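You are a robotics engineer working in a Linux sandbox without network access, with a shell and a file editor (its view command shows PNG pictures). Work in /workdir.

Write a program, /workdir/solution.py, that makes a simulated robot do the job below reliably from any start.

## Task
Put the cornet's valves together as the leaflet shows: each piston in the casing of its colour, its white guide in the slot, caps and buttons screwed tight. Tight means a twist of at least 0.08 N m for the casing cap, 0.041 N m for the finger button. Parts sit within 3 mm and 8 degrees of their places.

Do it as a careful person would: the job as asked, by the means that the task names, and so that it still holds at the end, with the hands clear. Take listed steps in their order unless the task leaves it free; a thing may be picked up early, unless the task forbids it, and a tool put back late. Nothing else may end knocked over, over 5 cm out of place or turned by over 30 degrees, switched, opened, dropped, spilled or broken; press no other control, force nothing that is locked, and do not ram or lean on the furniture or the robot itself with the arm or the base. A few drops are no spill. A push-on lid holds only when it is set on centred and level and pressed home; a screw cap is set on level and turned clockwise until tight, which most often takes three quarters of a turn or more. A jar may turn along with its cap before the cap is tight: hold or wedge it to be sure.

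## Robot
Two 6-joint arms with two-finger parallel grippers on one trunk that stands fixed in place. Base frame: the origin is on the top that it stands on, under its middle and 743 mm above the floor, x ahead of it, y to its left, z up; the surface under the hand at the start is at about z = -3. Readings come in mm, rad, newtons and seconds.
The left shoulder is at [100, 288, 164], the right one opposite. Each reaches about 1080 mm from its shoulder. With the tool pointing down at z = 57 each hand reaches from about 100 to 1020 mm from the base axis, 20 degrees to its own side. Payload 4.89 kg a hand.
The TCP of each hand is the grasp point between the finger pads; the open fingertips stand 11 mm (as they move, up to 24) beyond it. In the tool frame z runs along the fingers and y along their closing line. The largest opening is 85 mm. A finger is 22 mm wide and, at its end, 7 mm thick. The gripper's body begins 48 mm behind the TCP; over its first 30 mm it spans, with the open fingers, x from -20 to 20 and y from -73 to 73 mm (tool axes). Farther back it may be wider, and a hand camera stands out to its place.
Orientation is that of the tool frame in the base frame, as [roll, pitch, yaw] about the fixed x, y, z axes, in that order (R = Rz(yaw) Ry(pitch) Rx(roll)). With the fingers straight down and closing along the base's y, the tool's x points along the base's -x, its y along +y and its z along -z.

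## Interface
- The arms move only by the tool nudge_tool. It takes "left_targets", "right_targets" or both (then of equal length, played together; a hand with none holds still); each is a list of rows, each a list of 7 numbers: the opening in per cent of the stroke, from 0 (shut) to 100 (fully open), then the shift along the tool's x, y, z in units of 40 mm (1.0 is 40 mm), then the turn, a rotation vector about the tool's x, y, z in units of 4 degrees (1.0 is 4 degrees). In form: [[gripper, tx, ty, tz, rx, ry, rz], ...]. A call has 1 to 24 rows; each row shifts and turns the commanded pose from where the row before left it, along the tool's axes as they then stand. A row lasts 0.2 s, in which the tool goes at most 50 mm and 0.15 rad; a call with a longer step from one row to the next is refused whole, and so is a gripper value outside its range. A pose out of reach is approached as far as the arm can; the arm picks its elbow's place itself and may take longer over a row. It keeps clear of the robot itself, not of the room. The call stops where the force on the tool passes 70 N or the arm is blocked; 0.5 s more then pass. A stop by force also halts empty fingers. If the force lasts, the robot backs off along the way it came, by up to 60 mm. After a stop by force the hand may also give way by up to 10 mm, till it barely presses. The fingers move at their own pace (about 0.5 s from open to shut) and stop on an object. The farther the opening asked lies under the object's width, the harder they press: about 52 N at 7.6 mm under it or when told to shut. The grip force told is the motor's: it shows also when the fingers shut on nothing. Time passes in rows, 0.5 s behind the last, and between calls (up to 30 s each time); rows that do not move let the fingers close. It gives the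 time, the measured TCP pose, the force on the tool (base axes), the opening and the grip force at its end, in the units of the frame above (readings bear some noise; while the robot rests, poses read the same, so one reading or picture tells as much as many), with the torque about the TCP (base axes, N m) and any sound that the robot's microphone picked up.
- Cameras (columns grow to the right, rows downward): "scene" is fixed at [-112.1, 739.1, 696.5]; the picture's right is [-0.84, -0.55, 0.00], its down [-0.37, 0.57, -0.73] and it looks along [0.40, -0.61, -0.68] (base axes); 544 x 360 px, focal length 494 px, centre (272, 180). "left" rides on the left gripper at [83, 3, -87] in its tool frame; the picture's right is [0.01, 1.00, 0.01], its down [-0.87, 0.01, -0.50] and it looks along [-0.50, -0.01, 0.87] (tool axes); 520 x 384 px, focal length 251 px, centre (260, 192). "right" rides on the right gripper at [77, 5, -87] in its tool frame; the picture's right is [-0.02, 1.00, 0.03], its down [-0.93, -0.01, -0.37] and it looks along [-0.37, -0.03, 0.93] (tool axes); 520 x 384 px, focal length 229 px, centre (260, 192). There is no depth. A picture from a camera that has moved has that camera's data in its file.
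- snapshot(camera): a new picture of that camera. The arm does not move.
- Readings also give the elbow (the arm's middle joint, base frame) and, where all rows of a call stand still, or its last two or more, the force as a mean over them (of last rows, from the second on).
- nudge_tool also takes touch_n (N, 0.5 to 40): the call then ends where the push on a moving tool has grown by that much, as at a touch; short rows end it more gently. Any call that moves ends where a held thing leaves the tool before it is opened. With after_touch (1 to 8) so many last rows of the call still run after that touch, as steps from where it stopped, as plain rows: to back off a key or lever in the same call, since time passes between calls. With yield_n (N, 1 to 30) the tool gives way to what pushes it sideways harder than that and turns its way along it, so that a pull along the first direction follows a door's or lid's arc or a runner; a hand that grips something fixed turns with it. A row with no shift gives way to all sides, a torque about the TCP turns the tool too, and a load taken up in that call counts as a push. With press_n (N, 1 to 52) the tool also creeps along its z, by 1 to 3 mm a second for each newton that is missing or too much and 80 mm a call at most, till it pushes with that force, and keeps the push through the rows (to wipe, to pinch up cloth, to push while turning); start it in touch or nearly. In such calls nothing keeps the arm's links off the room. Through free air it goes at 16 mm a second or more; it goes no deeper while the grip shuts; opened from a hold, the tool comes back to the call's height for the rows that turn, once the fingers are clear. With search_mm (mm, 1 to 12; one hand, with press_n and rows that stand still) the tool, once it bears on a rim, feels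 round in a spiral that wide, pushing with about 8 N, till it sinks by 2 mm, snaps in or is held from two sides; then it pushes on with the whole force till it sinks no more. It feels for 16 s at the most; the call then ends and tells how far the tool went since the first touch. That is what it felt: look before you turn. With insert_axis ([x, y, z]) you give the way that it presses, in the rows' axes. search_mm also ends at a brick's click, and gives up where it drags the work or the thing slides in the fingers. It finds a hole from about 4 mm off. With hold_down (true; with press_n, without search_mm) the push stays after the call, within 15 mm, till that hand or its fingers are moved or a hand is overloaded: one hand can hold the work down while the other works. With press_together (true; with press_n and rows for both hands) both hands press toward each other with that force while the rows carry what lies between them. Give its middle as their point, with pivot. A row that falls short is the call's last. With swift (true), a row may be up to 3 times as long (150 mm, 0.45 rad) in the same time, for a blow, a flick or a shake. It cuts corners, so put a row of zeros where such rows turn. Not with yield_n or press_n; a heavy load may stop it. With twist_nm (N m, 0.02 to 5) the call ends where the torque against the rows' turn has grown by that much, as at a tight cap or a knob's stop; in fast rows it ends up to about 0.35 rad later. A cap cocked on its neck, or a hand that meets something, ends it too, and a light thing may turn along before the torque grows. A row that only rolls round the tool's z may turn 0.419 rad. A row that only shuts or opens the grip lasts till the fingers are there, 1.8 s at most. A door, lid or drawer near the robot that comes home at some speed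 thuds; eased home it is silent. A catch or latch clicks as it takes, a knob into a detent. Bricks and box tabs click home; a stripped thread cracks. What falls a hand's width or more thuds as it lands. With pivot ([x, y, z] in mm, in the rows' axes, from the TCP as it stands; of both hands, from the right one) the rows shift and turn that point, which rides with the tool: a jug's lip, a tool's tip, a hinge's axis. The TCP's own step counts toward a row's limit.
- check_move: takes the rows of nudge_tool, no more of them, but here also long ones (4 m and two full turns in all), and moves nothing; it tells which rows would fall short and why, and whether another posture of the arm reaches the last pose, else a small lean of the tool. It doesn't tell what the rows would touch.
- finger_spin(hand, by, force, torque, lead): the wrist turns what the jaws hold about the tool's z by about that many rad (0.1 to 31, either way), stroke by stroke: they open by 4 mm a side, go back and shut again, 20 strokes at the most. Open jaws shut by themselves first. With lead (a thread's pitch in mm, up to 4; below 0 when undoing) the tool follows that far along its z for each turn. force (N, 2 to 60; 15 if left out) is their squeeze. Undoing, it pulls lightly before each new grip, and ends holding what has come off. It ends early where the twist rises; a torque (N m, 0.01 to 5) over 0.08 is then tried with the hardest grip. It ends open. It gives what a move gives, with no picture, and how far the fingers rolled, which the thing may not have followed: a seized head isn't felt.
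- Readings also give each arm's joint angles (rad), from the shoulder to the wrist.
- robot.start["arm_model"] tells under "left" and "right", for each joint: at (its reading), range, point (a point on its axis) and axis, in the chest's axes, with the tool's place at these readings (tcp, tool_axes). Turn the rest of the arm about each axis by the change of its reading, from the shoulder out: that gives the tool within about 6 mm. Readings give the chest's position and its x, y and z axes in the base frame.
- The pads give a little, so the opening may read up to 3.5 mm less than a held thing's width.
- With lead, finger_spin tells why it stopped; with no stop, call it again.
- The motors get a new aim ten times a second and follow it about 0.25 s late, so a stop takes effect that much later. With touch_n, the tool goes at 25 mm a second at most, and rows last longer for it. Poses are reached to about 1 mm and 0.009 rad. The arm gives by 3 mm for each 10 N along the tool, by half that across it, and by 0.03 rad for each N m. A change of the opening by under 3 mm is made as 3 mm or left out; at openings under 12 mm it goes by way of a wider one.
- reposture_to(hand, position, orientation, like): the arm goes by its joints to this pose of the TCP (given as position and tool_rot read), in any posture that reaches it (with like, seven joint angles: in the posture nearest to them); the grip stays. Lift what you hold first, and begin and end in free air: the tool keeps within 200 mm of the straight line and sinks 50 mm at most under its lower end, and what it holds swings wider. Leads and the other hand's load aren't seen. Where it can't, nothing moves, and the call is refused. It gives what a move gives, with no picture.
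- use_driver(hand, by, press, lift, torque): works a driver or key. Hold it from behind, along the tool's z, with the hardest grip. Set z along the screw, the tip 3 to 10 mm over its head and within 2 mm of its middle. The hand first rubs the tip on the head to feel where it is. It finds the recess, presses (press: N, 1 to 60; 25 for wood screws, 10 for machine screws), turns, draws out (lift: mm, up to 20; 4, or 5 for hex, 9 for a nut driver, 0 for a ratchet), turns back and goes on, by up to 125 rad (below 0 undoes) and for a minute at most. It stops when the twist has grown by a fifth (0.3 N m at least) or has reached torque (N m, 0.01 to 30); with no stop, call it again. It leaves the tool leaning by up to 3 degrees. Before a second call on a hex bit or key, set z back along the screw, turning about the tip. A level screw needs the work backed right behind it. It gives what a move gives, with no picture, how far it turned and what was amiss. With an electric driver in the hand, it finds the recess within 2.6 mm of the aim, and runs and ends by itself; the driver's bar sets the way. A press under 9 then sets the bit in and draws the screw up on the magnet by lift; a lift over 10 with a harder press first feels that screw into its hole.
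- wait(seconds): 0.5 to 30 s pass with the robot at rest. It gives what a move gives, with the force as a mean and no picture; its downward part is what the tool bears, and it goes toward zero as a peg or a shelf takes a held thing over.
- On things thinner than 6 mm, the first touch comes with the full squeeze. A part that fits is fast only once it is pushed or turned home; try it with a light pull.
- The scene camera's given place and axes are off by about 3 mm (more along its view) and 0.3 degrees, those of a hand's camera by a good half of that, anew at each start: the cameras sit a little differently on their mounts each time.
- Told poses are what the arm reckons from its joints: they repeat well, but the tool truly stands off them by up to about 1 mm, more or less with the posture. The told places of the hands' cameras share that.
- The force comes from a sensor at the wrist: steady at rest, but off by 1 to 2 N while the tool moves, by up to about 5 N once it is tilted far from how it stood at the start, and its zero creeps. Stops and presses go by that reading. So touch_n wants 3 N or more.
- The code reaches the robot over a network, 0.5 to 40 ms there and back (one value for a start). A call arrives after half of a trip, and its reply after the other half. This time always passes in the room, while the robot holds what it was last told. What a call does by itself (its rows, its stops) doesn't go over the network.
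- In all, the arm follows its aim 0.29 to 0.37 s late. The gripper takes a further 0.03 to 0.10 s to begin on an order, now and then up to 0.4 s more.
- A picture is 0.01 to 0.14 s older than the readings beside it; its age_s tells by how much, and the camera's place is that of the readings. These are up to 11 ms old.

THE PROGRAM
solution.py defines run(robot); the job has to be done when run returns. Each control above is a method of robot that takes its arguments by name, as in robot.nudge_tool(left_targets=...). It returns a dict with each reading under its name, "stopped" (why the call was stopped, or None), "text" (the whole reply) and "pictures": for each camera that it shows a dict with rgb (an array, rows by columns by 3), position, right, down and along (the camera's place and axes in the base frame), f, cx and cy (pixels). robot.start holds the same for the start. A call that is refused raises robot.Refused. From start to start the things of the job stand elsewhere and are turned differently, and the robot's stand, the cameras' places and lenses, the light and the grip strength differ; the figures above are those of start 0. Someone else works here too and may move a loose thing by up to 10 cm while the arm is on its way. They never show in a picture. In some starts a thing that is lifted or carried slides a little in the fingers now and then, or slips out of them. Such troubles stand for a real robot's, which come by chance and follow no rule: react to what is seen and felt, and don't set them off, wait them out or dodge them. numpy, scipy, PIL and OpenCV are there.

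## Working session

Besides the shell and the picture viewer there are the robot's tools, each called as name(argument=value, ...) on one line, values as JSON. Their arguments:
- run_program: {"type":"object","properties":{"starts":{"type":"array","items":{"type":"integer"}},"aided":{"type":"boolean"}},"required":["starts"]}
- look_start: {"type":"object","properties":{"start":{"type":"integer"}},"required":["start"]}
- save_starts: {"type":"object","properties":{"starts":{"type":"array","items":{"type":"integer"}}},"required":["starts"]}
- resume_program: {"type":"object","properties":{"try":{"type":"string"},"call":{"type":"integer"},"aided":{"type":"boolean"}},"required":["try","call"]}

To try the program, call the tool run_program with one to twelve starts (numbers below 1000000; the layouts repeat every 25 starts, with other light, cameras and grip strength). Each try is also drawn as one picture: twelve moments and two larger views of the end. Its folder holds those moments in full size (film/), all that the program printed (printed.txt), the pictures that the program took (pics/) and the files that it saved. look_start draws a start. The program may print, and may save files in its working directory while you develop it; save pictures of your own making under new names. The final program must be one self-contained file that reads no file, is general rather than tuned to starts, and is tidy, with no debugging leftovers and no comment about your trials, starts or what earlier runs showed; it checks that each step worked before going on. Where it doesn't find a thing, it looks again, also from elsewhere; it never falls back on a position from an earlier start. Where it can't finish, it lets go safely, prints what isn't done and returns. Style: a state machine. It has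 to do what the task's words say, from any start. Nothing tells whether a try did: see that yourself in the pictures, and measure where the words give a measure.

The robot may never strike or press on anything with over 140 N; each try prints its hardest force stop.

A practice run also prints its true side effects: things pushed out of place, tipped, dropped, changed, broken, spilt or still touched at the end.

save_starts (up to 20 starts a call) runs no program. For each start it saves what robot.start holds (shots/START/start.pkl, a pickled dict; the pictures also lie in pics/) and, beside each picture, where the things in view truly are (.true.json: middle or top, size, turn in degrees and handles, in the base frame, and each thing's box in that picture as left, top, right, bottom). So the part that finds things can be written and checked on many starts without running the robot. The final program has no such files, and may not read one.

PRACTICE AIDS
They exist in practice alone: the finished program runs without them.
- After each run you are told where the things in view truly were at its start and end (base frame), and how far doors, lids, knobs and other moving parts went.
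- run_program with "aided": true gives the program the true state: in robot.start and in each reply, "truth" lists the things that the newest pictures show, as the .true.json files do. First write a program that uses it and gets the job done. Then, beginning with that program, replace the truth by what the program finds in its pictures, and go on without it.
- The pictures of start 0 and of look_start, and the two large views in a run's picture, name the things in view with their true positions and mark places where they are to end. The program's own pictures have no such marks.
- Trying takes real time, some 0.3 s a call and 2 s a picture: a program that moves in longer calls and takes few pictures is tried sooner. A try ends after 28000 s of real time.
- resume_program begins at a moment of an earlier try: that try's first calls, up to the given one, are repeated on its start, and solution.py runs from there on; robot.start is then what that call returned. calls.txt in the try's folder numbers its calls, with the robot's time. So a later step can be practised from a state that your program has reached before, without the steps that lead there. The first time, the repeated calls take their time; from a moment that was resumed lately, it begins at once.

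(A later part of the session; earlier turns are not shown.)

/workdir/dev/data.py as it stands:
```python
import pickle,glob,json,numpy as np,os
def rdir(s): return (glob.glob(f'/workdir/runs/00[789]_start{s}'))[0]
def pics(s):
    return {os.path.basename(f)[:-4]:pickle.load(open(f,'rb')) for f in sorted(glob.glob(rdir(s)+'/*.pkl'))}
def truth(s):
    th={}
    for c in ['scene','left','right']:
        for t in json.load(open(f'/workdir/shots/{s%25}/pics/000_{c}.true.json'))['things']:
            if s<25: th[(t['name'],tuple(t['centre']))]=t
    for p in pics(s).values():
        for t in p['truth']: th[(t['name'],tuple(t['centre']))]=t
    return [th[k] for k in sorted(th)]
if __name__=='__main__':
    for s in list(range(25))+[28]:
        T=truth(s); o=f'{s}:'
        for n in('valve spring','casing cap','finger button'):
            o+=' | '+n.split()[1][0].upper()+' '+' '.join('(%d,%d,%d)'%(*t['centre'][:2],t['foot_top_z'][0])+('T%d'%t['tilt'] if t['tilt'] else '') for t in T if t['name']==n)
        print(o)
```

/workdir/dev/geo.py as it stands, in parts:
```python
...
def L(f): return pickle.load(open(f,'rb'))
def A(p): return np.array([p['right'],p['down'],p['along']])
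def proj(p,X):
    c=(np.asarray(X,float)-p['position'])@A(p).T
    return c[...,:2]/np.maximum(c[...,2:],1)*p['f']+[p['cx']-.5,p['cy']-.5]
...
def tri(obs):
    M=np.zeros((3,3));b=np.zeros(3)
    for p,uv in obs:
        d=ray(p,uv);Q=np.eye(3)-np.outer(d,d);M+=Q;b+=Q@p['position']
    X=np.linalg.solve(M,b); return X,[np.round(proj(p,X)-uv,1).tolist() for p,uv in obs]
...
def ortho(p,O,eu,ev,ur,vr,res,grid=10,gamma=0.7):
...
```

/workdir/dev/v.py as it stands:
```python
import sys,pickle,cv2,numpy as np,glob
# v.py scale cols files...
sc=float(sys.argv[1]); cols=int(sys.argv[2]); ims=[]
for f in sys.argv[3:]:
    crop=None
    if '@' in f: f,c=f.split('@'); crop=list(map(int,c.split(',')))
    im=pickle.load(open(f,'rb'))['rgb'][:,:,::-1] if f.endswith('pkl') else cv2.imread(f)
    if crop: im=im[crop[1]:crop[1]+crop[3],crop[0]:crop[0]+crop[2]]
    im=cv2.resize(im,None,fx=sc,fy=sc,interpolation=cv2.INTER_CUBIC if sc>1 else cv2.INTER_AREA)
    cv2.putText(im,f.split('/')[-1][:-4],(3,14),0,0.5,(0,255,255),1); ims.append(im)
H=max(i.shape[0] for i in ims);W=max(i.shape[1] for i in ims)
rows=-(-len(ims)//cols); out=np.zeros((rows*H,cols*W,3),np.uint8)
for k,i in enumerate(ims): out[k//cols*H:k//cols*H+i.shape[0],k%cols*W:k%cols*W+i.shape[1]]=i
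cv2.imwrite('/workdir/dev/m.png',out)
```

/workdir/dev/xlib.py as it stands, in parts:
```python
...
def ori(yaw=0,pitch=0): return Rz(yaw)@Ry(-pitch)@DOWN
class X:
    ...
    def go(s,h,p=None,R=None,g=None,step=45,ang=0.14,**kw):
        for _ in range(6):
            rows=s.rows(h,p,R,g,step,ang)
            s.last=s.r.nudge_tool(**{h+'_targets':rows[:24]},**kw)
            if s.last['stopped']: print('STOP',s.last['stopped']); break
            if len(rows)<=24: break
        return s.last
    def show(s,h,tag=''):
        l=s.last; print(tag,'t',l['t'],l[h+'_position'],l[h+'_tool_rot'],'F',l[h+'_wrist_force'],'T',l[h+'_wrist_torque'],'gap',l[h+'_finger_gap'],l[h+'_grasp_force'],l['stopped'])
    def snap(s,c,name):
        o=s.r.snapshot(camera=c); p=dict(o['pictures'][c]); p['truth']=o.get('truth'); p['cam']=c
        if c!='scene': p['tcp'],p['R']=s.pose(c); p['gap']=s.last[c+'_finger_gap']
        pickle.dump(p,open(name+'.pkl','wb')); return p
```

View /workdir/dev/m.png

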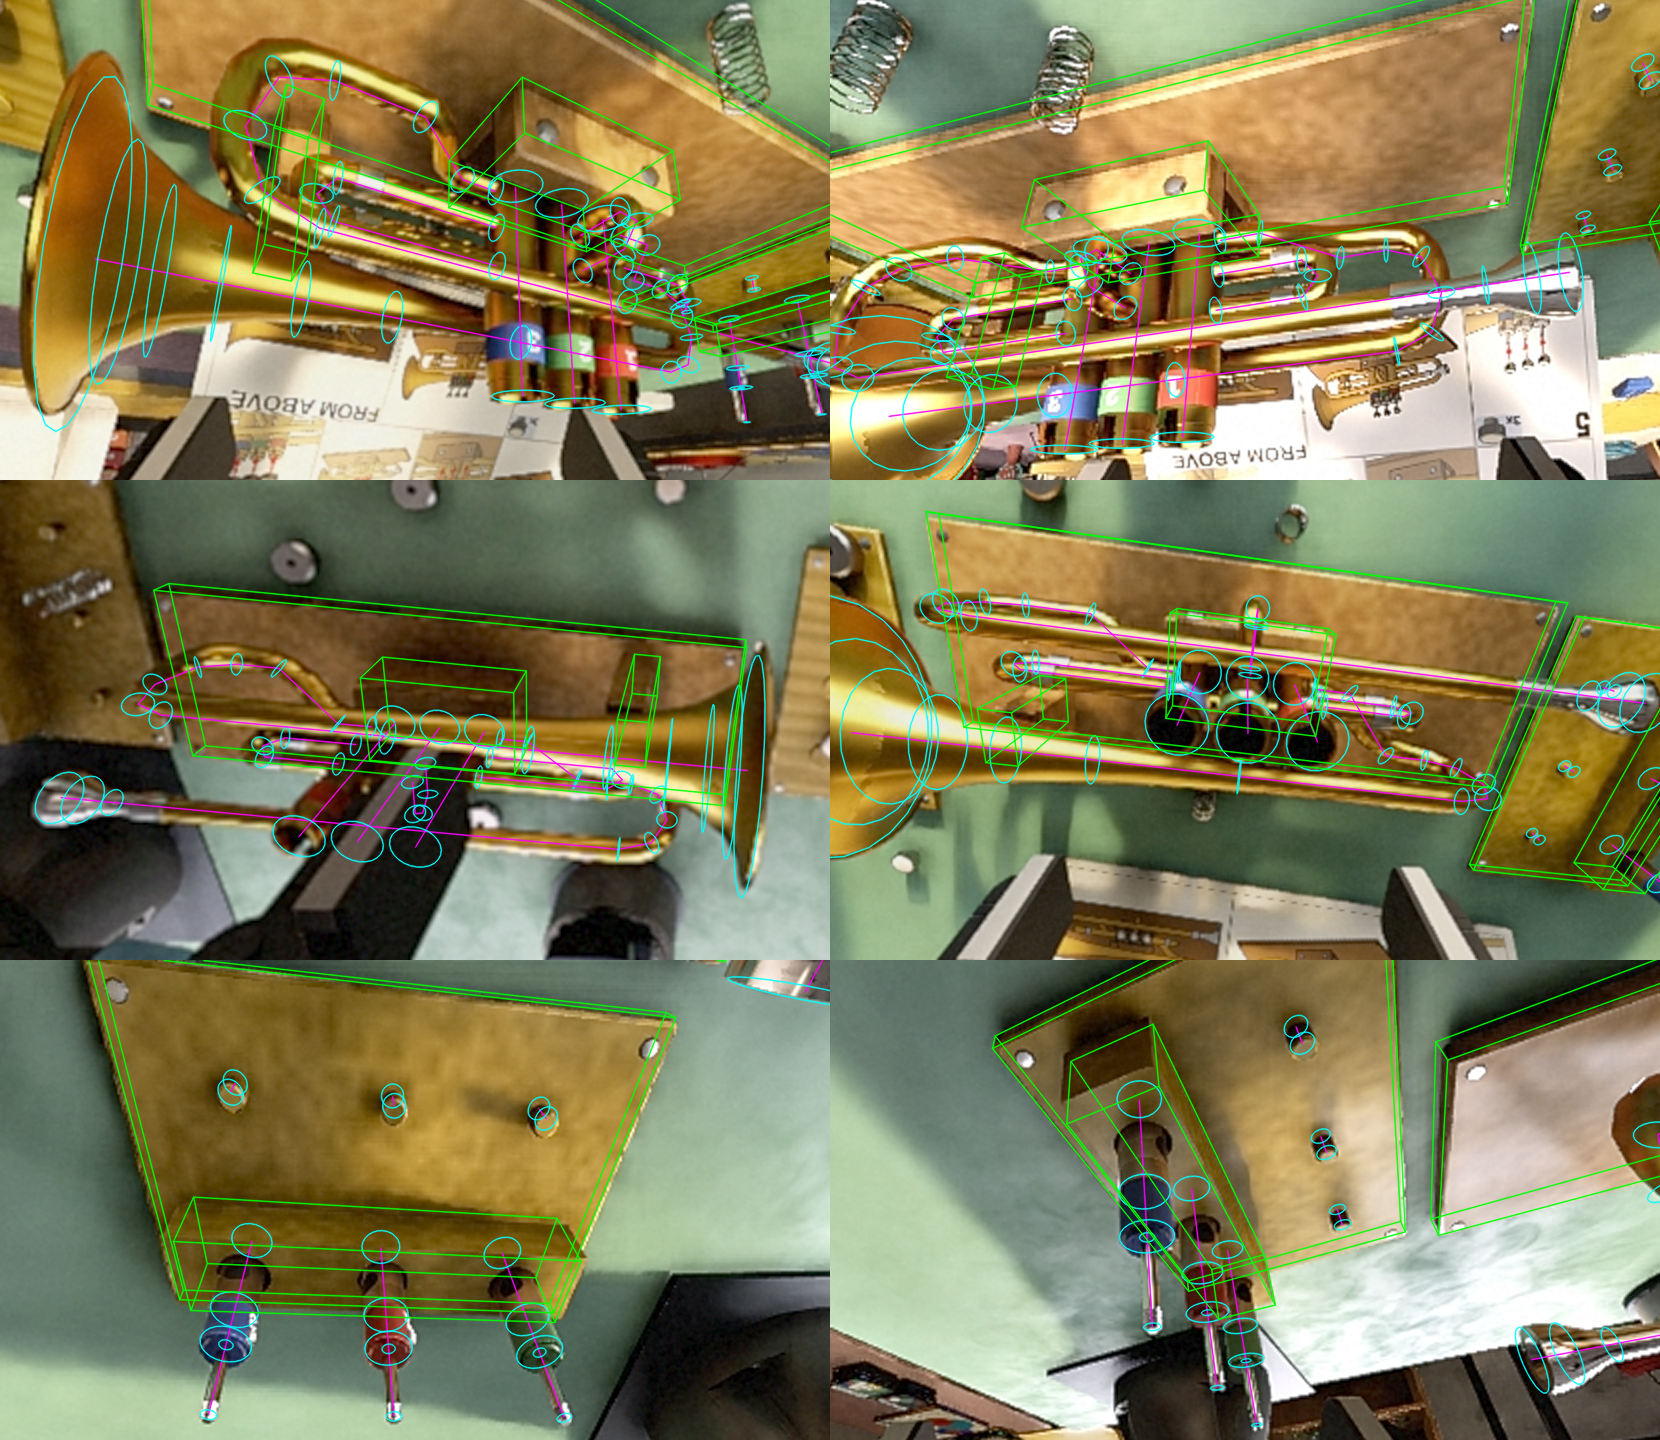

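```bash
cd /workdir/dev
cat > ba.py <<'E'
from geo import *
from data import *
from scipy.optimize import least_squares
from scipy.spatial.transform import Rotation as Rot
import sys,glob
def tracks(ps,O,eu,ev):
    u=np.arange(-205,205,1.);v=np.arange(-140,140,1.)
    X=O+u[None,:,None]*eu+v[:,None,None]*ev
    ims=[];oks=[]
    for p in ps:
        m=proj(p,X).astype(np.float32); g=np.log(cv2.cvtColor(p['rgb'],cv2.COLOR_RGB2GRAY).astype(np.float32)+10)
        im=cv2.remap(g,m[...,0],m[...,1],cv2.INTER_CUBIC); im=cv2.GaussianBlur(im,(0,0),1.2)-cv2.GaussianBlur(im,(0,0),5)
        ok=(m[...,0]>2)&(m[...,0]<517)&(m[...,1]>2)&((m[...,1]<215)|((abs(m[...,0]-260)<60)&(m[...,1]<330)))
        ims.append(im);oks.append(cv2.erode(ok.astype(np.uint8),np.ones((37,37)),borderValue=0)>0)
    mean=sum(i*o for i,o in zip(ims,oks))/np.maximum(sum(oks),1)
    pts=cv2.goodFeaturesToTrack(mean.astype(np.float32),150,0.03,12,mask=(sum(oks)>1).astype(np.uint8),blockSize=9)[:,0].astype(int)
    obs=[]
    for x,y in pts:
        vs=[i for i in range(len(ps)) if oks[i][y,x]]; ref=min(vs,key=lambda i:np.linalg.norm(ps[i]['position']-X[y,x])); t=ims[ref][y-10:y+11,x-10:x+11]; o=[]
        for i in vs:
            c=cv2.matchTemplate(ims[i][y-18:y+19,x-18:x+19],t,cv2.TM_CCOEFF_NORMED); b,a=np.unravel_index(c.argmax(),c.shape)
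            if c.max()<0.85 or not(0<a<16 and 0<b<16): continue
            g=np.array([c[b,a+1]-c[b,a-1],c[b+1,a]-c[b-1,a]])/2; hxy=(c[b+1,a+1]+c[b-1,a-1]-c[b+1,a-1]-c[b-1,a+1])/4
            d=-np.linalg.solve([[c[b,a+1]+c[b,a-1]-2*c[b,a],hxy],[hxy,c[b+1,a]+c[b-1,a]-2*c[b,a]]],g)
            o.append((i,proj(ps[i],X[y,x]+(a-8+d[0])*eu+(b-8+d[1])*ev)))
        if len(o)>1: obs.append(o)
    return obs
def ba(ps,obs,free):
    pi=np.array([j for j,o in enumerate(obs) for _ in o]); vi=np.array([i for o in obs for i,_ in o]); uv=np.array([u for o in obs for _,u in o])
    As=np.array([A(p) for p in ps])[vi]; Ps=np.array([p['position'] for p in ps])[vi]; Rs=np.array([p['R'] for p in ps])[vi]; f=ps[0]['f']
    sig=np.array([2,2,2,.004,.004,.004,.02,.1,2,2])*free
    def res(w):
        q=w*sig
        n=(uv-[259.5,191.5]-q[8:10])/(f*(1+q[6])); n=n*(1+q[7]*(n**2).sum(1,keepdims=True))
        d=np.c_[n,np.ones(len(n))]@Rot.from_rotvec(q[3:6]).as_matrix().T; d=np.einsum('ni,nij->nj',d,As); d/=np.linalg.norm(d,axis=1,keepdims=True)
        C=Ps+Rs@q[:3]; Q=np.eye(3)-d[:,:,None]*d[:,None]
        M=np.zeros((len(obs),3,3));b=np.zeros((len(obs),3)); np.add.at(M,pi,Q);np.add.at(b,pi,np.einsum('nij,nj->ni',Q,C))
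        X=np.linalg.solve(M,b[...,None])[...,0]; e=X[pi]-C
        return np.r_[(np.einsum('nij,nj->ni',Q,e)/np.linalg.norm(e,axis=1,keepdims=True)*f).ravel(),w*0.1]
    r=least_squares(res,np.zeros(10),loss='soft_l1',f_scale=0.2)
    return np.round(r.x*sig*[1,1,1,57.3,57.3,57.3,1,1,1,1],3),round(np.median(abs(res(np.zeros(10))))*1.48,3),round(np.median(abs(r.fun))*1.48,3),len(uv)
def leaf(s):
    t=[t for t in truth(s) if t['name']=='leaflet'][0]; a=np.radians(t['yaw']+90); ex=np.array([np.cos(a),np.sin(a),0]);ey=np.array([-np.sin(a),np.cos(a),0])
    ev=ex*np.cos(np.radians(62))+np.array([0,0,np.sin(np.radians(62))]); return np.array(t['centre'])-27*ex,ey,ev
if __name__=='__main__':
    np.set_printoptions(suppress=True,linewidth=200)
    for s,ps in [(0,[L(f) for f in glob.glob('../runs/004_start0/[lt]*.pkl')+glob.glob('../runs/007_start0/r?.pkl')+glob.glob('../runs/005_start0/[kbc]?.pkl')])]+[(s,[p for n,p in pics(s).items() if n[0]==h]) for s in (0,1,2) for h in 'lr']:
        O,eu,ev=leaf(s)
        for it in range(2):
            obs=tracks(ps,O,eu,ev); X=np.array([tri([(ps[i],u) for i,u in o])[0] for o in obs]); n=np.cross(eu,ev)
            c=least_squares(lambda c:(X-O)@n-c[0]-c[1]*((X-O)@eu)-c[2]*((X-O)@ev),[0,0,0],loss='cauchy').x
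            O=O+c[0]*n;eu=eu+c[1]*n;ev=ev+c[2]*n
        print(s,(O-leaf(s)[0]).round(1),np.degrees(np.arctan2(ev[2],np.hypot(*ev[:2]))).round(1))
        for free in ([1]*6+[0]*4,[1]*8+[0]*2,[1]*10): print('  ',*ba(ps,obs,np.array(free)))
E
python3 ba.py
```

```text
0 [ 1.7 -0.3 -0.9] 60.3
   [ 0.16  -0.146  2.809 -0.037  0.069 -0.09   0.     0.     0.     0.   ] 0.39 0.078 338
   [ 0.139 -0.15   2.84  -0.032  0.07  -0.089 -0.    -0.001  0.     0.   ] 0.39 0.075 338
   [ 0.121 -0.114  2.812 -0.039  0.09  -0.09  -0.    -0.001  0.126  0.049] 0.39 0.072 338
0 [-1.9  0.4  1. ] 61.7
   [ 1.692 -0.403  1.735  0.091  0.09   0.064  0.     0.     0.     0.   ] 0.371 0.036 144
   [ 1.821 -0.435  1.731  0.098  0.093  0.07   0.001 -0.     0.     0.   ] 0.371 0.037 144
   [ 2.075 -0.676  0.859 -0.132  0.089  0.133  0.007 -0.001 -0.098  1.913] 0.371 0.036 144
0 [ 2.2 -0.4 -1.2] 60.1
   [ 0.108 -0.046 -3.079 -0.018  0.053 -0.132  0.     0.     0.     0.   ] 0.161 0.054 119
   [-0.003 -0.243 -3.237  0.013  0.088 -0.128 -0.001 -0.002  0.     0.   ] 0.161 0.055 119
   [-0.083 -0.255 -1.335  0.379  0.201 -0.077 -0.014 -0.003  0.557 -2.823] 0.161 0.05 119
1 [-1.1  0.2  0.6] 62.8
   [ 1.639 -1.06   0.643  0.023  0.129 -0.041  0.     0.     0.     0.   ] 0.484 0.029 157
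   [ 1.845 -1.     1.006  0.018  0.113 -0.041  0.001 -0.001  0.     0.   ] 0.484 0.029 157
   [ 2.175 -1.254  0.385 -0.111  0.114 -0.02   0.007 -0.001 -0.062  0.843] 0.484 0.03 157
1 [-7.2  1.1  3.8] 63.6
   [ 0.761  1.644 -2.453  0.034  0.09   0.311  0.     0.     0.     0.   ] 0.609 0.062 114
   [ 1.32   0.804 -2.001  0.091  0.212  0.323  0.004 -0.005  0.     0.   ] 0.609 0.058 114
   [ 0.43   0.226 -1.755  0.279  0.154  0.369 -0.002 -0.004 -0.67  -1.044] 0.609 0.051 114
2 [ 0.4  0.  -0.2] 61.6
   [-0.486 -0.378  7.675  0.051 -0.293  0.04   0.     0.     0.     0.   ] 0.891 0.063 136
   [-0.093 -0.753  3.528  0.08  -0.233  0.06   0.005  0.001  0.     0.   ] 0.891 0.058 136
   [ 0.669 -1.274  5.668 -0.221 -0.324  0.105  0.015 -0.001 -0.862  2.296] 0.891 0.051 136
2 [ 4.4  0.2 -2.3] 59.1
   [-0.012  0.313  0.174  0.062 -0.182 -0.068  0.     0.     0.     0.   ] 0.332 0.043 105
   [ 0.003  0.684 -0.004  0.041 -0.237 -0.074 -0.     0.002  0.     0.   ] 0.332 0.035 105
   [-0.232  0.337 -0.001 -0.037 -0.239 -0.097  0.004  0.002 -0.304  1.034] 0.332 0.028 105
```

```bash
cd /workdir/dev
cat >> geo.py <<'E'
def fix(p,q):
    from scipy.spatial.transform import Rotation as Rot
    p=dict(p); M=Rot.from_rotvec(np.radians(q[3:6])).as_matrix().T@A(p); p['right'],p['down'],p['along']=M; p['position']=p['position']+p['R']@q[:3]; return p
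def tile(ims,cols,name='/workdir/dev/m.png'):
    H=max(i.shape[0] for i in ims);W=max(i.shape[1] for i in ims)
    out=np.zeros((-(-len(ims)//cols)*H,cols*W,3),np.uint8)
    for k,i in enumerate(ims): out[k//cols*H:k//cols*H+i.shape[0],k%cols*W:k%cols*W+i.shape[1]]=i if i.ndim==3 else i[...,None]
    cv2.imwrite(name,out)
E
cat > t.py <<'E'
from geo import *
r='/workdir/runs/005_start0/'; q=np.array([0.16,-0.146,2.809,-0.037,0.069,-0.09])
c1,c2,c3=[fix(L(r+k+'.pkl'),q) for k in('c1','c2','c3')]
a=tri([(c1,(259.1,154.3)),(c2,(254.3,45)),(c3,(257.1,177.7))]);b=tri([(c1,(313.1,159.5)),(c2,(319.5,51.5)),(c3,(316.3,181.7))]);print(a,b)
k=1.085; yaw=np.radians(-6.6); O=b[0]
ex=np.array([np.cos(yaw),np.sin(yaw),0])*k;ey=np.array([-np.sin(yaw),np.cos(yaw),0])*k;ez=np.array([0,0,k])
ims=[ortho(c,O,ey,ex,(-42,42),(-18,18),0.1,grid=2) for c in(c1,c2,c3)]+[ortho(c3,O-ex*11.3,ey,ez,(-42,42),(-32,4),0.1,grid=2)]
tile(ims,2)
E
python3 t.py
```

```text
(array([191.15112661,  70.22988811, 140.42665994]), [[-0.2, 0.1], [1.2, -0.1], [-0.9, -0.0]]) (array([194.37549343,  99.00152714, 140.353055  ]), [[0.2, 0.1], [0.3, -0.1], [-0.5, -0.1]])
```

View /workdir/dev/m.png

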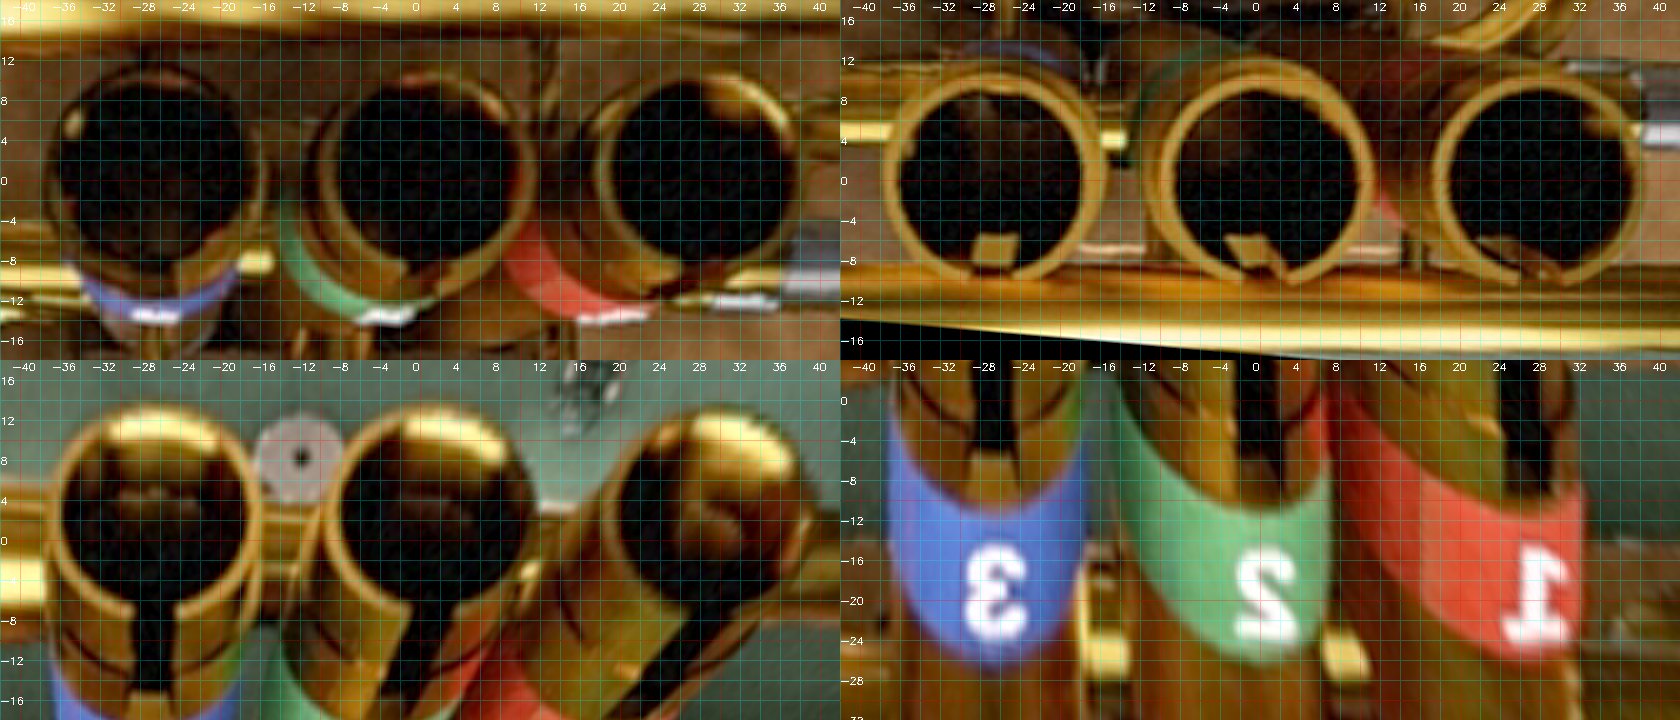

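```bash
cd /workdir/dev
cat > t.py <<'E'
from ba import *
from scipy.ndimage import map_coordinates
from scipy.optimize import minimize
np.set_printoptions(suppress=True,linewidth=200)
for h in 'rl':
    ps=[L(f) for f in glob.glob(f'../runs/010_start1/{h}[0-4].pkl')+glob.glob(f'../runs/007_start1/{h}?.pkl')]
    O,eu,ev=leaf(1); o=ba(ps,tracks(ps,O,eu,ev),np.array([1]*6+[0]*4)); print(o); q=o[0]
    vs=[fix(L(f'../runs/010_start1/{h}{i}.pkl'),q) for i in ((0,1,2,3) if h=='r' else (0,1))]+[fix(L(f'../runs/007_start1/{h}{i}.pkl'),q) for i in (3,4,5)]
    G=[cv2.GaussianBlur(np.sqrt(v['rgb'][...,:2].mean(2).astype(np.float32)),(0,0),0.6) for v in vs]
    a=np.radians(np.arange(-155,156,10))
    def sc(w):
        x,y,z,yaw,k=w; k=1+k/30; yaw=np.radians(yaw*2); s=0
        for v,g in zip(vs,G):
            for j in(-27,0,27):
                c=np.array([x-np.sin(yaw)*j*k,y+np.cos(yaw)*j*k,z]); d=np.c_[np.cos(a+yaw),np.sin(a+yaw),0*a]*k
                f=lambda r: map_coordinates(g,proj(v,c+r*d).T[::-1],order=1)
                s+=np.tanh((f(9.6)-f(8.6))/3).sum()
        return -s
    r=minimize(sc,[254,-7.5,138,-2.15,2.25],method='Nelder-Mead',options=dict(initial_simplex=np.array([254,-7.5,138,-2.15,2.25])+np.r_[np.zeros((1,5)),np.eye(5)*.7])); x,y,z,yaw,k=r.x; k=1+k/30; yaw=np.radians(2*yaw); print(x,y,z,np.degrees(yaw),k)
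    ex=np.array([np.cos(yaw),np.sin(yaw),0])*k;ey=np.array([-np.sin(yaw),np.cos(yaw),0])*k
    if h=='r': tile([ortho(c,[x,y,z],ey,ex,(-42,42),(-15,15),0.14,grid=2) for c in vs],2)
E
python3 t.py
```

```text
(array([ 0.787,  2.742, -1.23 ,  0.064, -0.057,  0.234,  0.   ,  0.   ,  0.   ,  0.   ]), np.float64(0.171), np.float64(0.046), 245)
254.80877183921766 -7.430839822986228 138.7095092850268 -4.393940934528766 1.0639563230683866
(array([ 1.597, -1.095,  0.299,  0.029,  0.137, -0.035,  0.   ,  0.   ,  0.   ,  0.   ]), np.float64(0.396), np.float64(0.035), 202)
254.78674265431454 -7.251615551657096 139.0947558302663 -4.258618502928311 1.0609172341687212
```

View /workdir/dev/m.png

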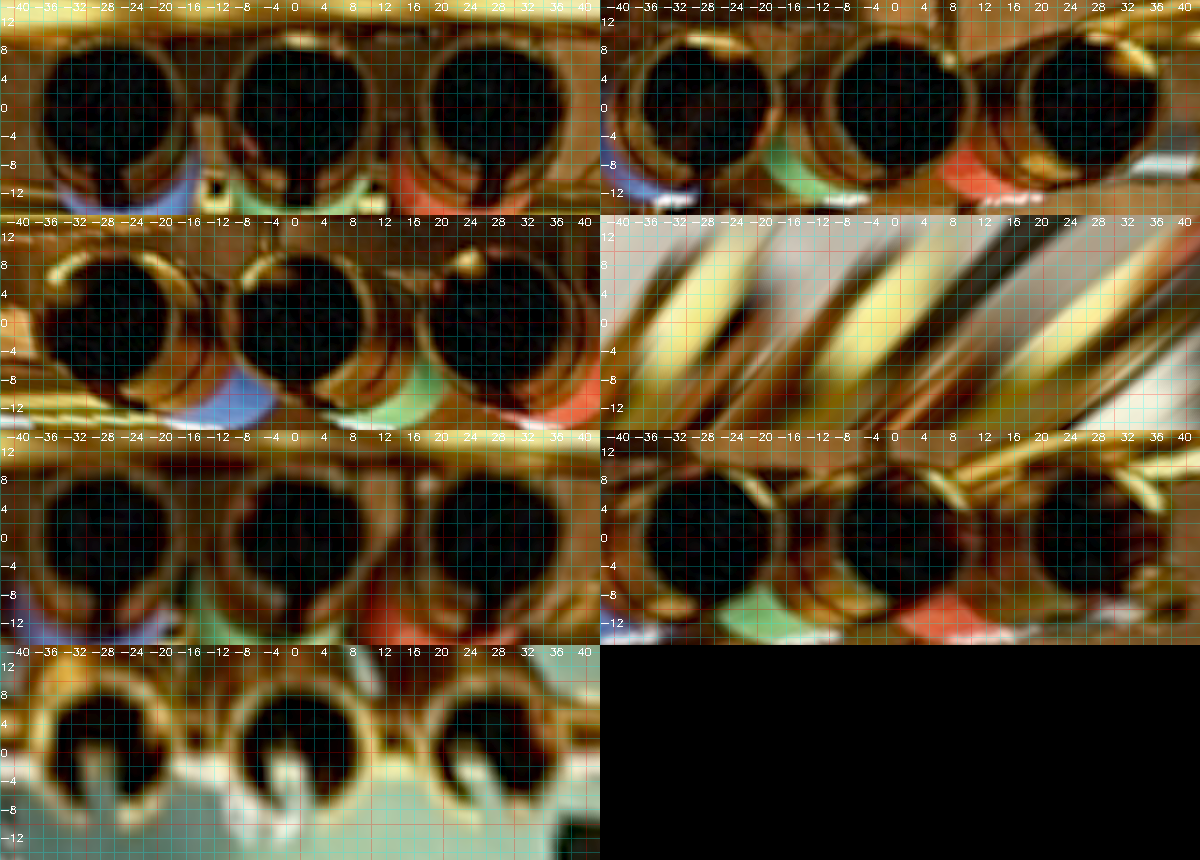

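```bash
cd /workdir
cat > dev/e1.py <<'E'
def run(robot):
    x=X(robot); h='right'
    def raw(rows,tag='',**kw):
        x.last=robot.nudge_tool(right_targets=[[x.grip[h],*r] for r in rows],**kw); x.show(h,tag)
    x.go('left',[520,420,420],ori())
    x.go(h,[300,-150,300],ori(90)); x.show(h)
    raw([[0]*6],'zero'); raw([[0]*6],'zero')
    for i in range(4): raw([[0,0.2/40,0,0,0,0]],'y.2')
    for i in range(4): raw([[0,-0.2/40,0,0,0,0]],'y-.2')
    for i in range(2): raw([[0,0,10/40,0,0,0]],'z10')
    for i in range(2): raw([[0,0,-10/40,0,0,0]],'z-10')
    o=robot.check_move(right_targets=[[100,0,-7,0,0,0,0],[100,-3,0,0,0,0,0]]); print({k:v for k,v in o.items() if k!='truth'})
    x.go(h,[141,-39,300],ori(90),g=30)
    x.go(h,[141,-39,45.5],ori(90)); x.show(h)
    x.grip[h]=14/.85; raw([[0]*6],'grip'); x.snap(h,'a0')
    x.go(h,[141,-39,230],ori(90)); x.show(h)
    x.go(h,[257,21.4,200],ori(-4.35)); x.show(h); x.snap(h,'a1')
    x.go(h,[257,21.4,167],ori(-4.35),touch_n=4,step=5); x.show(h); x.snap(h,'a2')
    x.grip[h]=24/.85; raw([[0]*6]*2,'open'); print(x.last['text'][-200:]); x.snap(h,'a3')
    x.go(h,[257,21.4,200],ori(-4.35)); x.go(h,[333,16,200],ori(-4.35)); x.snap(h,'a4')
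    x.go(h,[319.3,298,200],ori(30.6),g=20); x.go(h,[319.3,298,105.5],ori(30.6)); x.show(h); x.snap(h,'b0')
    x.grip[h]=0; raw([[0]*6],'grip'); x.snap(h,'b1')
    x.go(h,[319.3,298,150],ori(30.6),step=10); x.show(h)
    x.go(h,[319.3,298,250],ori(30.6)); x.go(h,[257,21.4,250],ori(-4.35)); x.show(h); x.snap(h,'b2')
    for z in (230,190,178,172,168,165):
        x.go(h,[257,21.4,z],ori(-4.35),touch_n=5,step=4); x.show(h); x.snap(h,'b%d'%z)
        if x.last['stopped']: break
    x.grip[h]=14/.85; raw([[0]*6]*2,'open'); x.snap(h,'b8')
    x.go(h,[257,21.4,215],ori(-4.35)); x.snap(h,'b9')
E
cat dev/xlib.py dev/e1.py > solution.py
```

```text
(no output)
```

run_program(starts=[1], aided=true)

```text
start 1: the program ran to its end; ended at 54 s after 56 calls; force stops 0; side effects: none; picture: runs/011_start1/film.png
truly, at the start (base frame, mm): valve spring middle [171.0, 16.0, 13.0], turned -179.0 degrees; red piston middle [319.0, 298.0, 57.0], turned -59.0 degrees; valve spring middle [347.0, -32.0, 13.0], turned -81.0 degrees; green piston middle [260.0, 303.0, 57.0], turned -144.0 degrees; valve spring middle [141.0, -39.0, 13.0], turned -102.0 degrees; blue piston middle [379.0, 293.0, 57.0], turned -74.0 degrees; casing cap middle [195.0, -252.0, 7.0], turned -129.0 degrees; finger button middle [255.0, -251.0, 10.0], turned 33.0 degrees; casing cap middle [269.0, -392.0, -1.0], turned 178.0 degrees; finger button middle [245.0, -301.0, 10.0], turned -29.0 degrees; casing cap middle [150.0, -127.0, -1.0], turned 86.0 degrees; finger button middle [421.0, -281.0, 2.0], turned 77.0 degrees; leaflet middle [542.0, 27.0, 127.0], turned -99.0 degrees
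truly, at the end (base frame, mm): valve spring middle [171.0, 16.0, 13.0], turned -179.0 degrees; red piston middle [256.0, 22.0, 116.0], turned -95.0 degrees; valve spring middle [347.0, -32.0, 13.0], turned -81.0 degrees; green piston middle [260.0, 303.0, 57.0], turned -144.0 degrees; blue piston middle [379.0, 293.0, 57.0], turned -74.0 degrees; casing cap middle [195.0, -252.0, 7.0], turned -129.0 degrees; finger button middle [255.0, -251.0, 10.0], turned 33.0 degrees; casing cap middle [269.0, -392.0, -1.0], turned 178.0 degrees; finger button middle [245.0, -301.0, 10.0], turned -29.0 degrees; casing cap middle [150.0, -127.0, -1.0], turned 86.0 degrees; finger button middle [421.0, -281.0, 2.0], turned 77.0 degrees; leaflet middle [542.0, 27.0, 127.0], turned -99.0 degrees
 0.002, -1.571] F [0.1, -0.2, 0.2] T [0.03, -0.01, 0.04] gap 85.1 0.1 None
z-10 t 16.2 [299.7, -150.5, 290.2] [3.138, 0.004, -1.571] F [-0.6, 0.4, -0.6] T [-0.04, -0.11, 0.0] gap 85.1 0.0 None
z-10 t 17.0 [299.8, -150.5, 299.7] [3.138, 0.004, -1.571] F [-0.6, -0.5, -0.7] T [0.08, -0.1, -0.02] gap 85.1 0.0 None
{'stopped': None, 'text': 'every row is in reach', 'every row is in reach': '', 'pictures': {}}
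 t 20.7 [140.7, -38.7, 45.1] [-3.14, 0.0, -1.573] F [0.0, 0.5, 0.0] T [-0.05, -0.02, 0.02] gap 30.4 0.1 None
grip t 22.4 [140.7, -38.6, 45.0] [-3.14, 0.0, -1.573] F [0.4, 0.6, 0.2] T [-0.07, 0.03, 0.02] gap 15.7 15.3 None
 t 24.0 [141.7, -39.8, 230.0] [3.136, 0.0, -1.564] F [0.1, -0.7, -0.8] T [0.09, 0.0, -0.01] gap 15.7 15.2 None
 t 27.1 [258.0, 21.2, 199.8] [3.142, 0.0, 3.065] F [-0.8, -0.4, 0.1] T [0.04, -0.14, 0.01] gap 15.7 15.2 None
 t 29.1 [257.2, 21.4, 167.3] [-3.141, 0.0, 3.068] F [-0.7, -0.5, 0.3] T [0.07, -0.11, 0.01] gap 15.7 15.6 None
open t 30.4 [257.2, 21.4, 167.2] [-3.141, 0.0, 3.068] F [-0.6, -0.3, 0.3] T [0.03, -0.09, 0.01] gap 24.0 0.0 None
w: [64.9, -403.1, 588.7]
right joints allow a turn about the tool's z of: [2.094, -4.014]
chest position: [0.0, -0.0, 164.0]
chest axes: [[1.0, 0.0, 0.0], [0.0, 1.0, 0.0], [0.0, 0.0, 1.0]]
heard: thud
 t 36.0 [320.3, 297.7, 105.7] [3.14, 0.0, -2.607] F [-0.1, -0.5, 0.2] T [0.07, -0.02, 0.02] gap 20.0 0.0 None
grip t 37.2 [320.3, 297.7, 105.8] [3.14, 0.0, -2.607] F [-0.2, -0.4, 1.0] T [0.07, -0.06, 0.02] gap 4.8 86.1 None
 t 38.9 [319.1, 297.6, 150.2] [3.14, 0.0, -2.607] F [-0.2, -0.2, -0.9] T [0.03, -0.05, 0.0] gap 4.8 86.0 None
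 t 42.2 [257.8, 20.9, 248.9] [3.135, 0.002, 3.063] F [-0.4, 0.2, -1.2] T [-0.02, -0.06, 0.0] gap 4.8 86.0 None
 t 43.9 [257.1, 21.8, 231.0] [-3.136, 0.002, 3.065] F [0.2, -0.6, 2.8] T [-0.04, -0.04, 0.01] gap 4.8 85.9 None
 t 46.7 [256.9, 21.6, 190.2] [-3.138, 0.002, 3.065] F [0.4, -1.0, 3.7] T [0.1, -0.08, 0.02] gap 4.8 86.4 None
 t 48.2 [256.9, 21.4, 178.2] [-3.142, 0.004, 3.063] F [-0.3, -3.2, 4.0] T [-0.11, -0.09, 0.02] gap 4.8 86.5 None
 t 49.3 [257.0, 21.2, 171.5] [-3.141, -0.002, 3.072] F [2.8, -2.7, 3.5] T [-0.17, -0.21, 0.0] gap 4.8 86.5 None
 t 50.1 [256.9, 21.4, 168.5] [3.14, 0.004, 3.064] F [1.4, -4.4, 3.5] T [-0.12, -0.22, 0.02] gap 4.8 86.6 None
 t 51.0 [257.3, 21.5, 165.0] [-3.14, 0.0, 3.063] F [2.4, -3.6, 4.8] T [-0.2, -0.14, 0.02] gap 4.8 86.2 None
open t 52.7 [257.3, 21.5, 165.0] [-3.14, 0.0, 3.063] F [-0.2, 0.3, 0.7] T [-0.06, -0.03, 0.03] gap 14.1 0.3 None
```

```bash
cd /workdir; r=$(ls -d runs/*_start1|tail -1); head -32 $r/printed.txt | cut -c1-700; c=@160,130,200,200; python3 dev/v.py 1.6 5 $(for f in $r/a?.pkl $r/b[012].pkl $r/b230.pkl $r/b178.pkl $r/b172.pkl $r/b165.pkl $r/b[89].pkl; do [ -f $f ] && echo $f$c; done | sed 's/a4.pkl@160,130/a4.pkl@160,0/')
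```

```text
 t 5.3 [299.3, -150.4, 299.3] [3.14, 0.0, -1.567] F [-0.1, 0.6, -0.3] T [-0.06, -0.05, 0.02] gap 85.1 0.1 None
zero t 6.1 [299.6, -150.8, 299.5] [3.138, 0.004, -1.571] F [-0.2, 0.5, -0.4] T [-0.05, -0.07, 0.02] gap 85.1 0.1 None
zero t 7.0 [299.6, -150.8, 299.5] [3.138, 0.004, -1.571] F [-0.5, 0.5, -0.3] T [-0.05, -0.09, 0.02] gap 85.1 0.0 None
y.2 t 7.8 [299.6, -150.8, 299.5] [3.138, 0.004, -1.571] F [-0.4, 0.5, -0.4] T [-0.05, -0.09, 0.01] gap 85.1 0.0 None
y.2 t 8.6 [299.6, -150.8, 299.5] [3.138, 0.004, -1.571] F [-0.4, 0.5, -0.3] T [-0.06, -0.07, 0.01] gap 85.1 0.1 None
y.2 t 9.5 [299.6, -150.8, 299.5] [3.138, 0.004, -1.571] F [-0.3, 0.6, -0.3] T [-0.07, -0.07, 0.01] gap 85.1 0.0 None
y.2 t 10.3 [299.6, -150.8, 299.5] [3.138, 0.004, -1.571] F [-0.2, 0.3, -0.3] T [-0.03, -0.06, 0.01] gap 85.1 0.1 None
y-.2 t 11.1 [299.6, -150.8, 299.5] [3.138, 0.004, -1.571] F [-0.3, 0.3, -0.3] T [-0.03, -0.07, 0.02] gap 85.1 0.1 None
y-.2 t 12.0 [299.6, -150.8, 299.5] [3.138, 0.004, -1.571] F [-0.5, 0.3, -0.3] T [-0.03, -0.1, 0.01] gap 85.1 0.1 None
y-.2 t 12.8 [299.6, -150.8, 299.5] [3.138, 0.004, -1.571] F [-0.2, 0.2, -0.4] T [-0.01, -0.06, 0.01] gap 85.1 0.0 None
y-.2 t 13.7 [299.6, -150.8, 299.5] [3.138, 0.004, -1.571] F [-0.1, 0.4, -0.1] T [-0.05, -0.03, 0.01] gap 85.1 0.1 None
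z10 t 14.5 [299.6, -150.6, 289.8] [3.138, 0.002, -1.571] F [-0.3, -0.2, 0.2] T [0.04, -0.07, 0.02] gap 85.1 0.0 None
z10 t 15.3 [299.7, -150.4, 279.9] [3.138, 0.002, -1.571] F [0.1, -0.2, 0.2] T [0.03, -0.01, 0.04] gap 85.1 0.1 None
z-10 t 16.2 [299.7, -150.5, 290.2] [3.138, 0.004, -1.571] F [-0.6, 0.4, -0.6] T [-0.04, -0.11, 0.0] gap 85.1 0.0 None
z-10 t 17.0 [299.8, -150.5, 299.7] [3.138, 0.004, -1.571] F [-0.6, -0.5, -0.7] T [0.08, -0.1, -0.02] gap 85.1 0.0 None
{'stopped': None, 'text': 'every row is in reach', 'every row is in reach': '', 'pictures': {}}
 t 20.7 [140.7, -38.7, 45.1] [-3.14, 0.0, -1.573] F [0.0, 0.5, 0.0] T [-0.05, -0.02, 0.02] gap 30.4 0.1 None
grip t 22.4 [140.7, -38.6, 45.0] [-3.14, 0.0, -1.573] F [0.4, 0.6, 0.2] T [-0.07, 0.03, 0.02] gap 15.7 15.3 None
 t 24.0 [141.7, -39.8, 230.0] [3.136, 0.0, -1.564] F [0.1, -0.7, -0.8] T [0.09, 0.0, -0.01] gap 15.7 15.2 None
 t 27.1 [258.0, 21.2, 199.8] [3.142, 0.0, 3.065] F [-0.8, -0.4, 0.1] T [0.04, -0.14, 0.01] gap 15.7 15.2 None
 t 29.1 [257.2, 21.4, 167.3] [-3.141, 0.0, 3.068] F [-0.7, -0.5, 0.3] T [0.07, -0.11, 0.01] gap 15.7 15.6 None
open t 30.4 [257.2, 21.4, 167.2] [-3.141, 0.0, 3.068] F [-0.6, -0.3, 0.3] T [0.03, -0.09, 0.01] gap 24.0 0.0 None
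w: [64.9, -403.1, 588.7]
right joints allow a turn about the tool's z of: [2.094, -4.014]
chest position: [0.0, -0.0, 164.0]
chest axes: [[1.0, 0.0, 0.0], [0.0, 1.0, 0.0], [0.0, 0.0, 1.0]]
heard: thud
 t 36.0 [320.3, 297.7, 105.7] [3.14, 0.0, -2.607] F [-0.1, -0.5, 0.2] T [0.07, -0.02, 0.02] gap 20.0 0.0 None
grip t 37.2 [320.3, 297.7, 105.8] [3.14, 0.0, -2.607] F [-0.2, -0.4, 1.0] T [0.07, -0.06, 0.02] gap 4.8 86.1 None
 t 38.9 [319.1, 297.6, 150.2] [3.14, 0.0, -2.607] F [-0.2, -0.2, -0.9] T [0.03, -0.05, 0.0] gap 4.8 86.0 None
 t 42.2 [257.8, 20.9, 248.9] [3.135, 0.002, 3.063] F [-0.4, 0.2, -1.2] T [-0.02, -0.06, 0.0] gap 4.8 86.0 None
 t 43.9 [257.1, 21.8, 231.0] [-3.136, 0.002, 3.065] F [0.2, -0.6, 2.8] T [-0.04, -0.04, 0.01] gap 4.8 85.9 None
```

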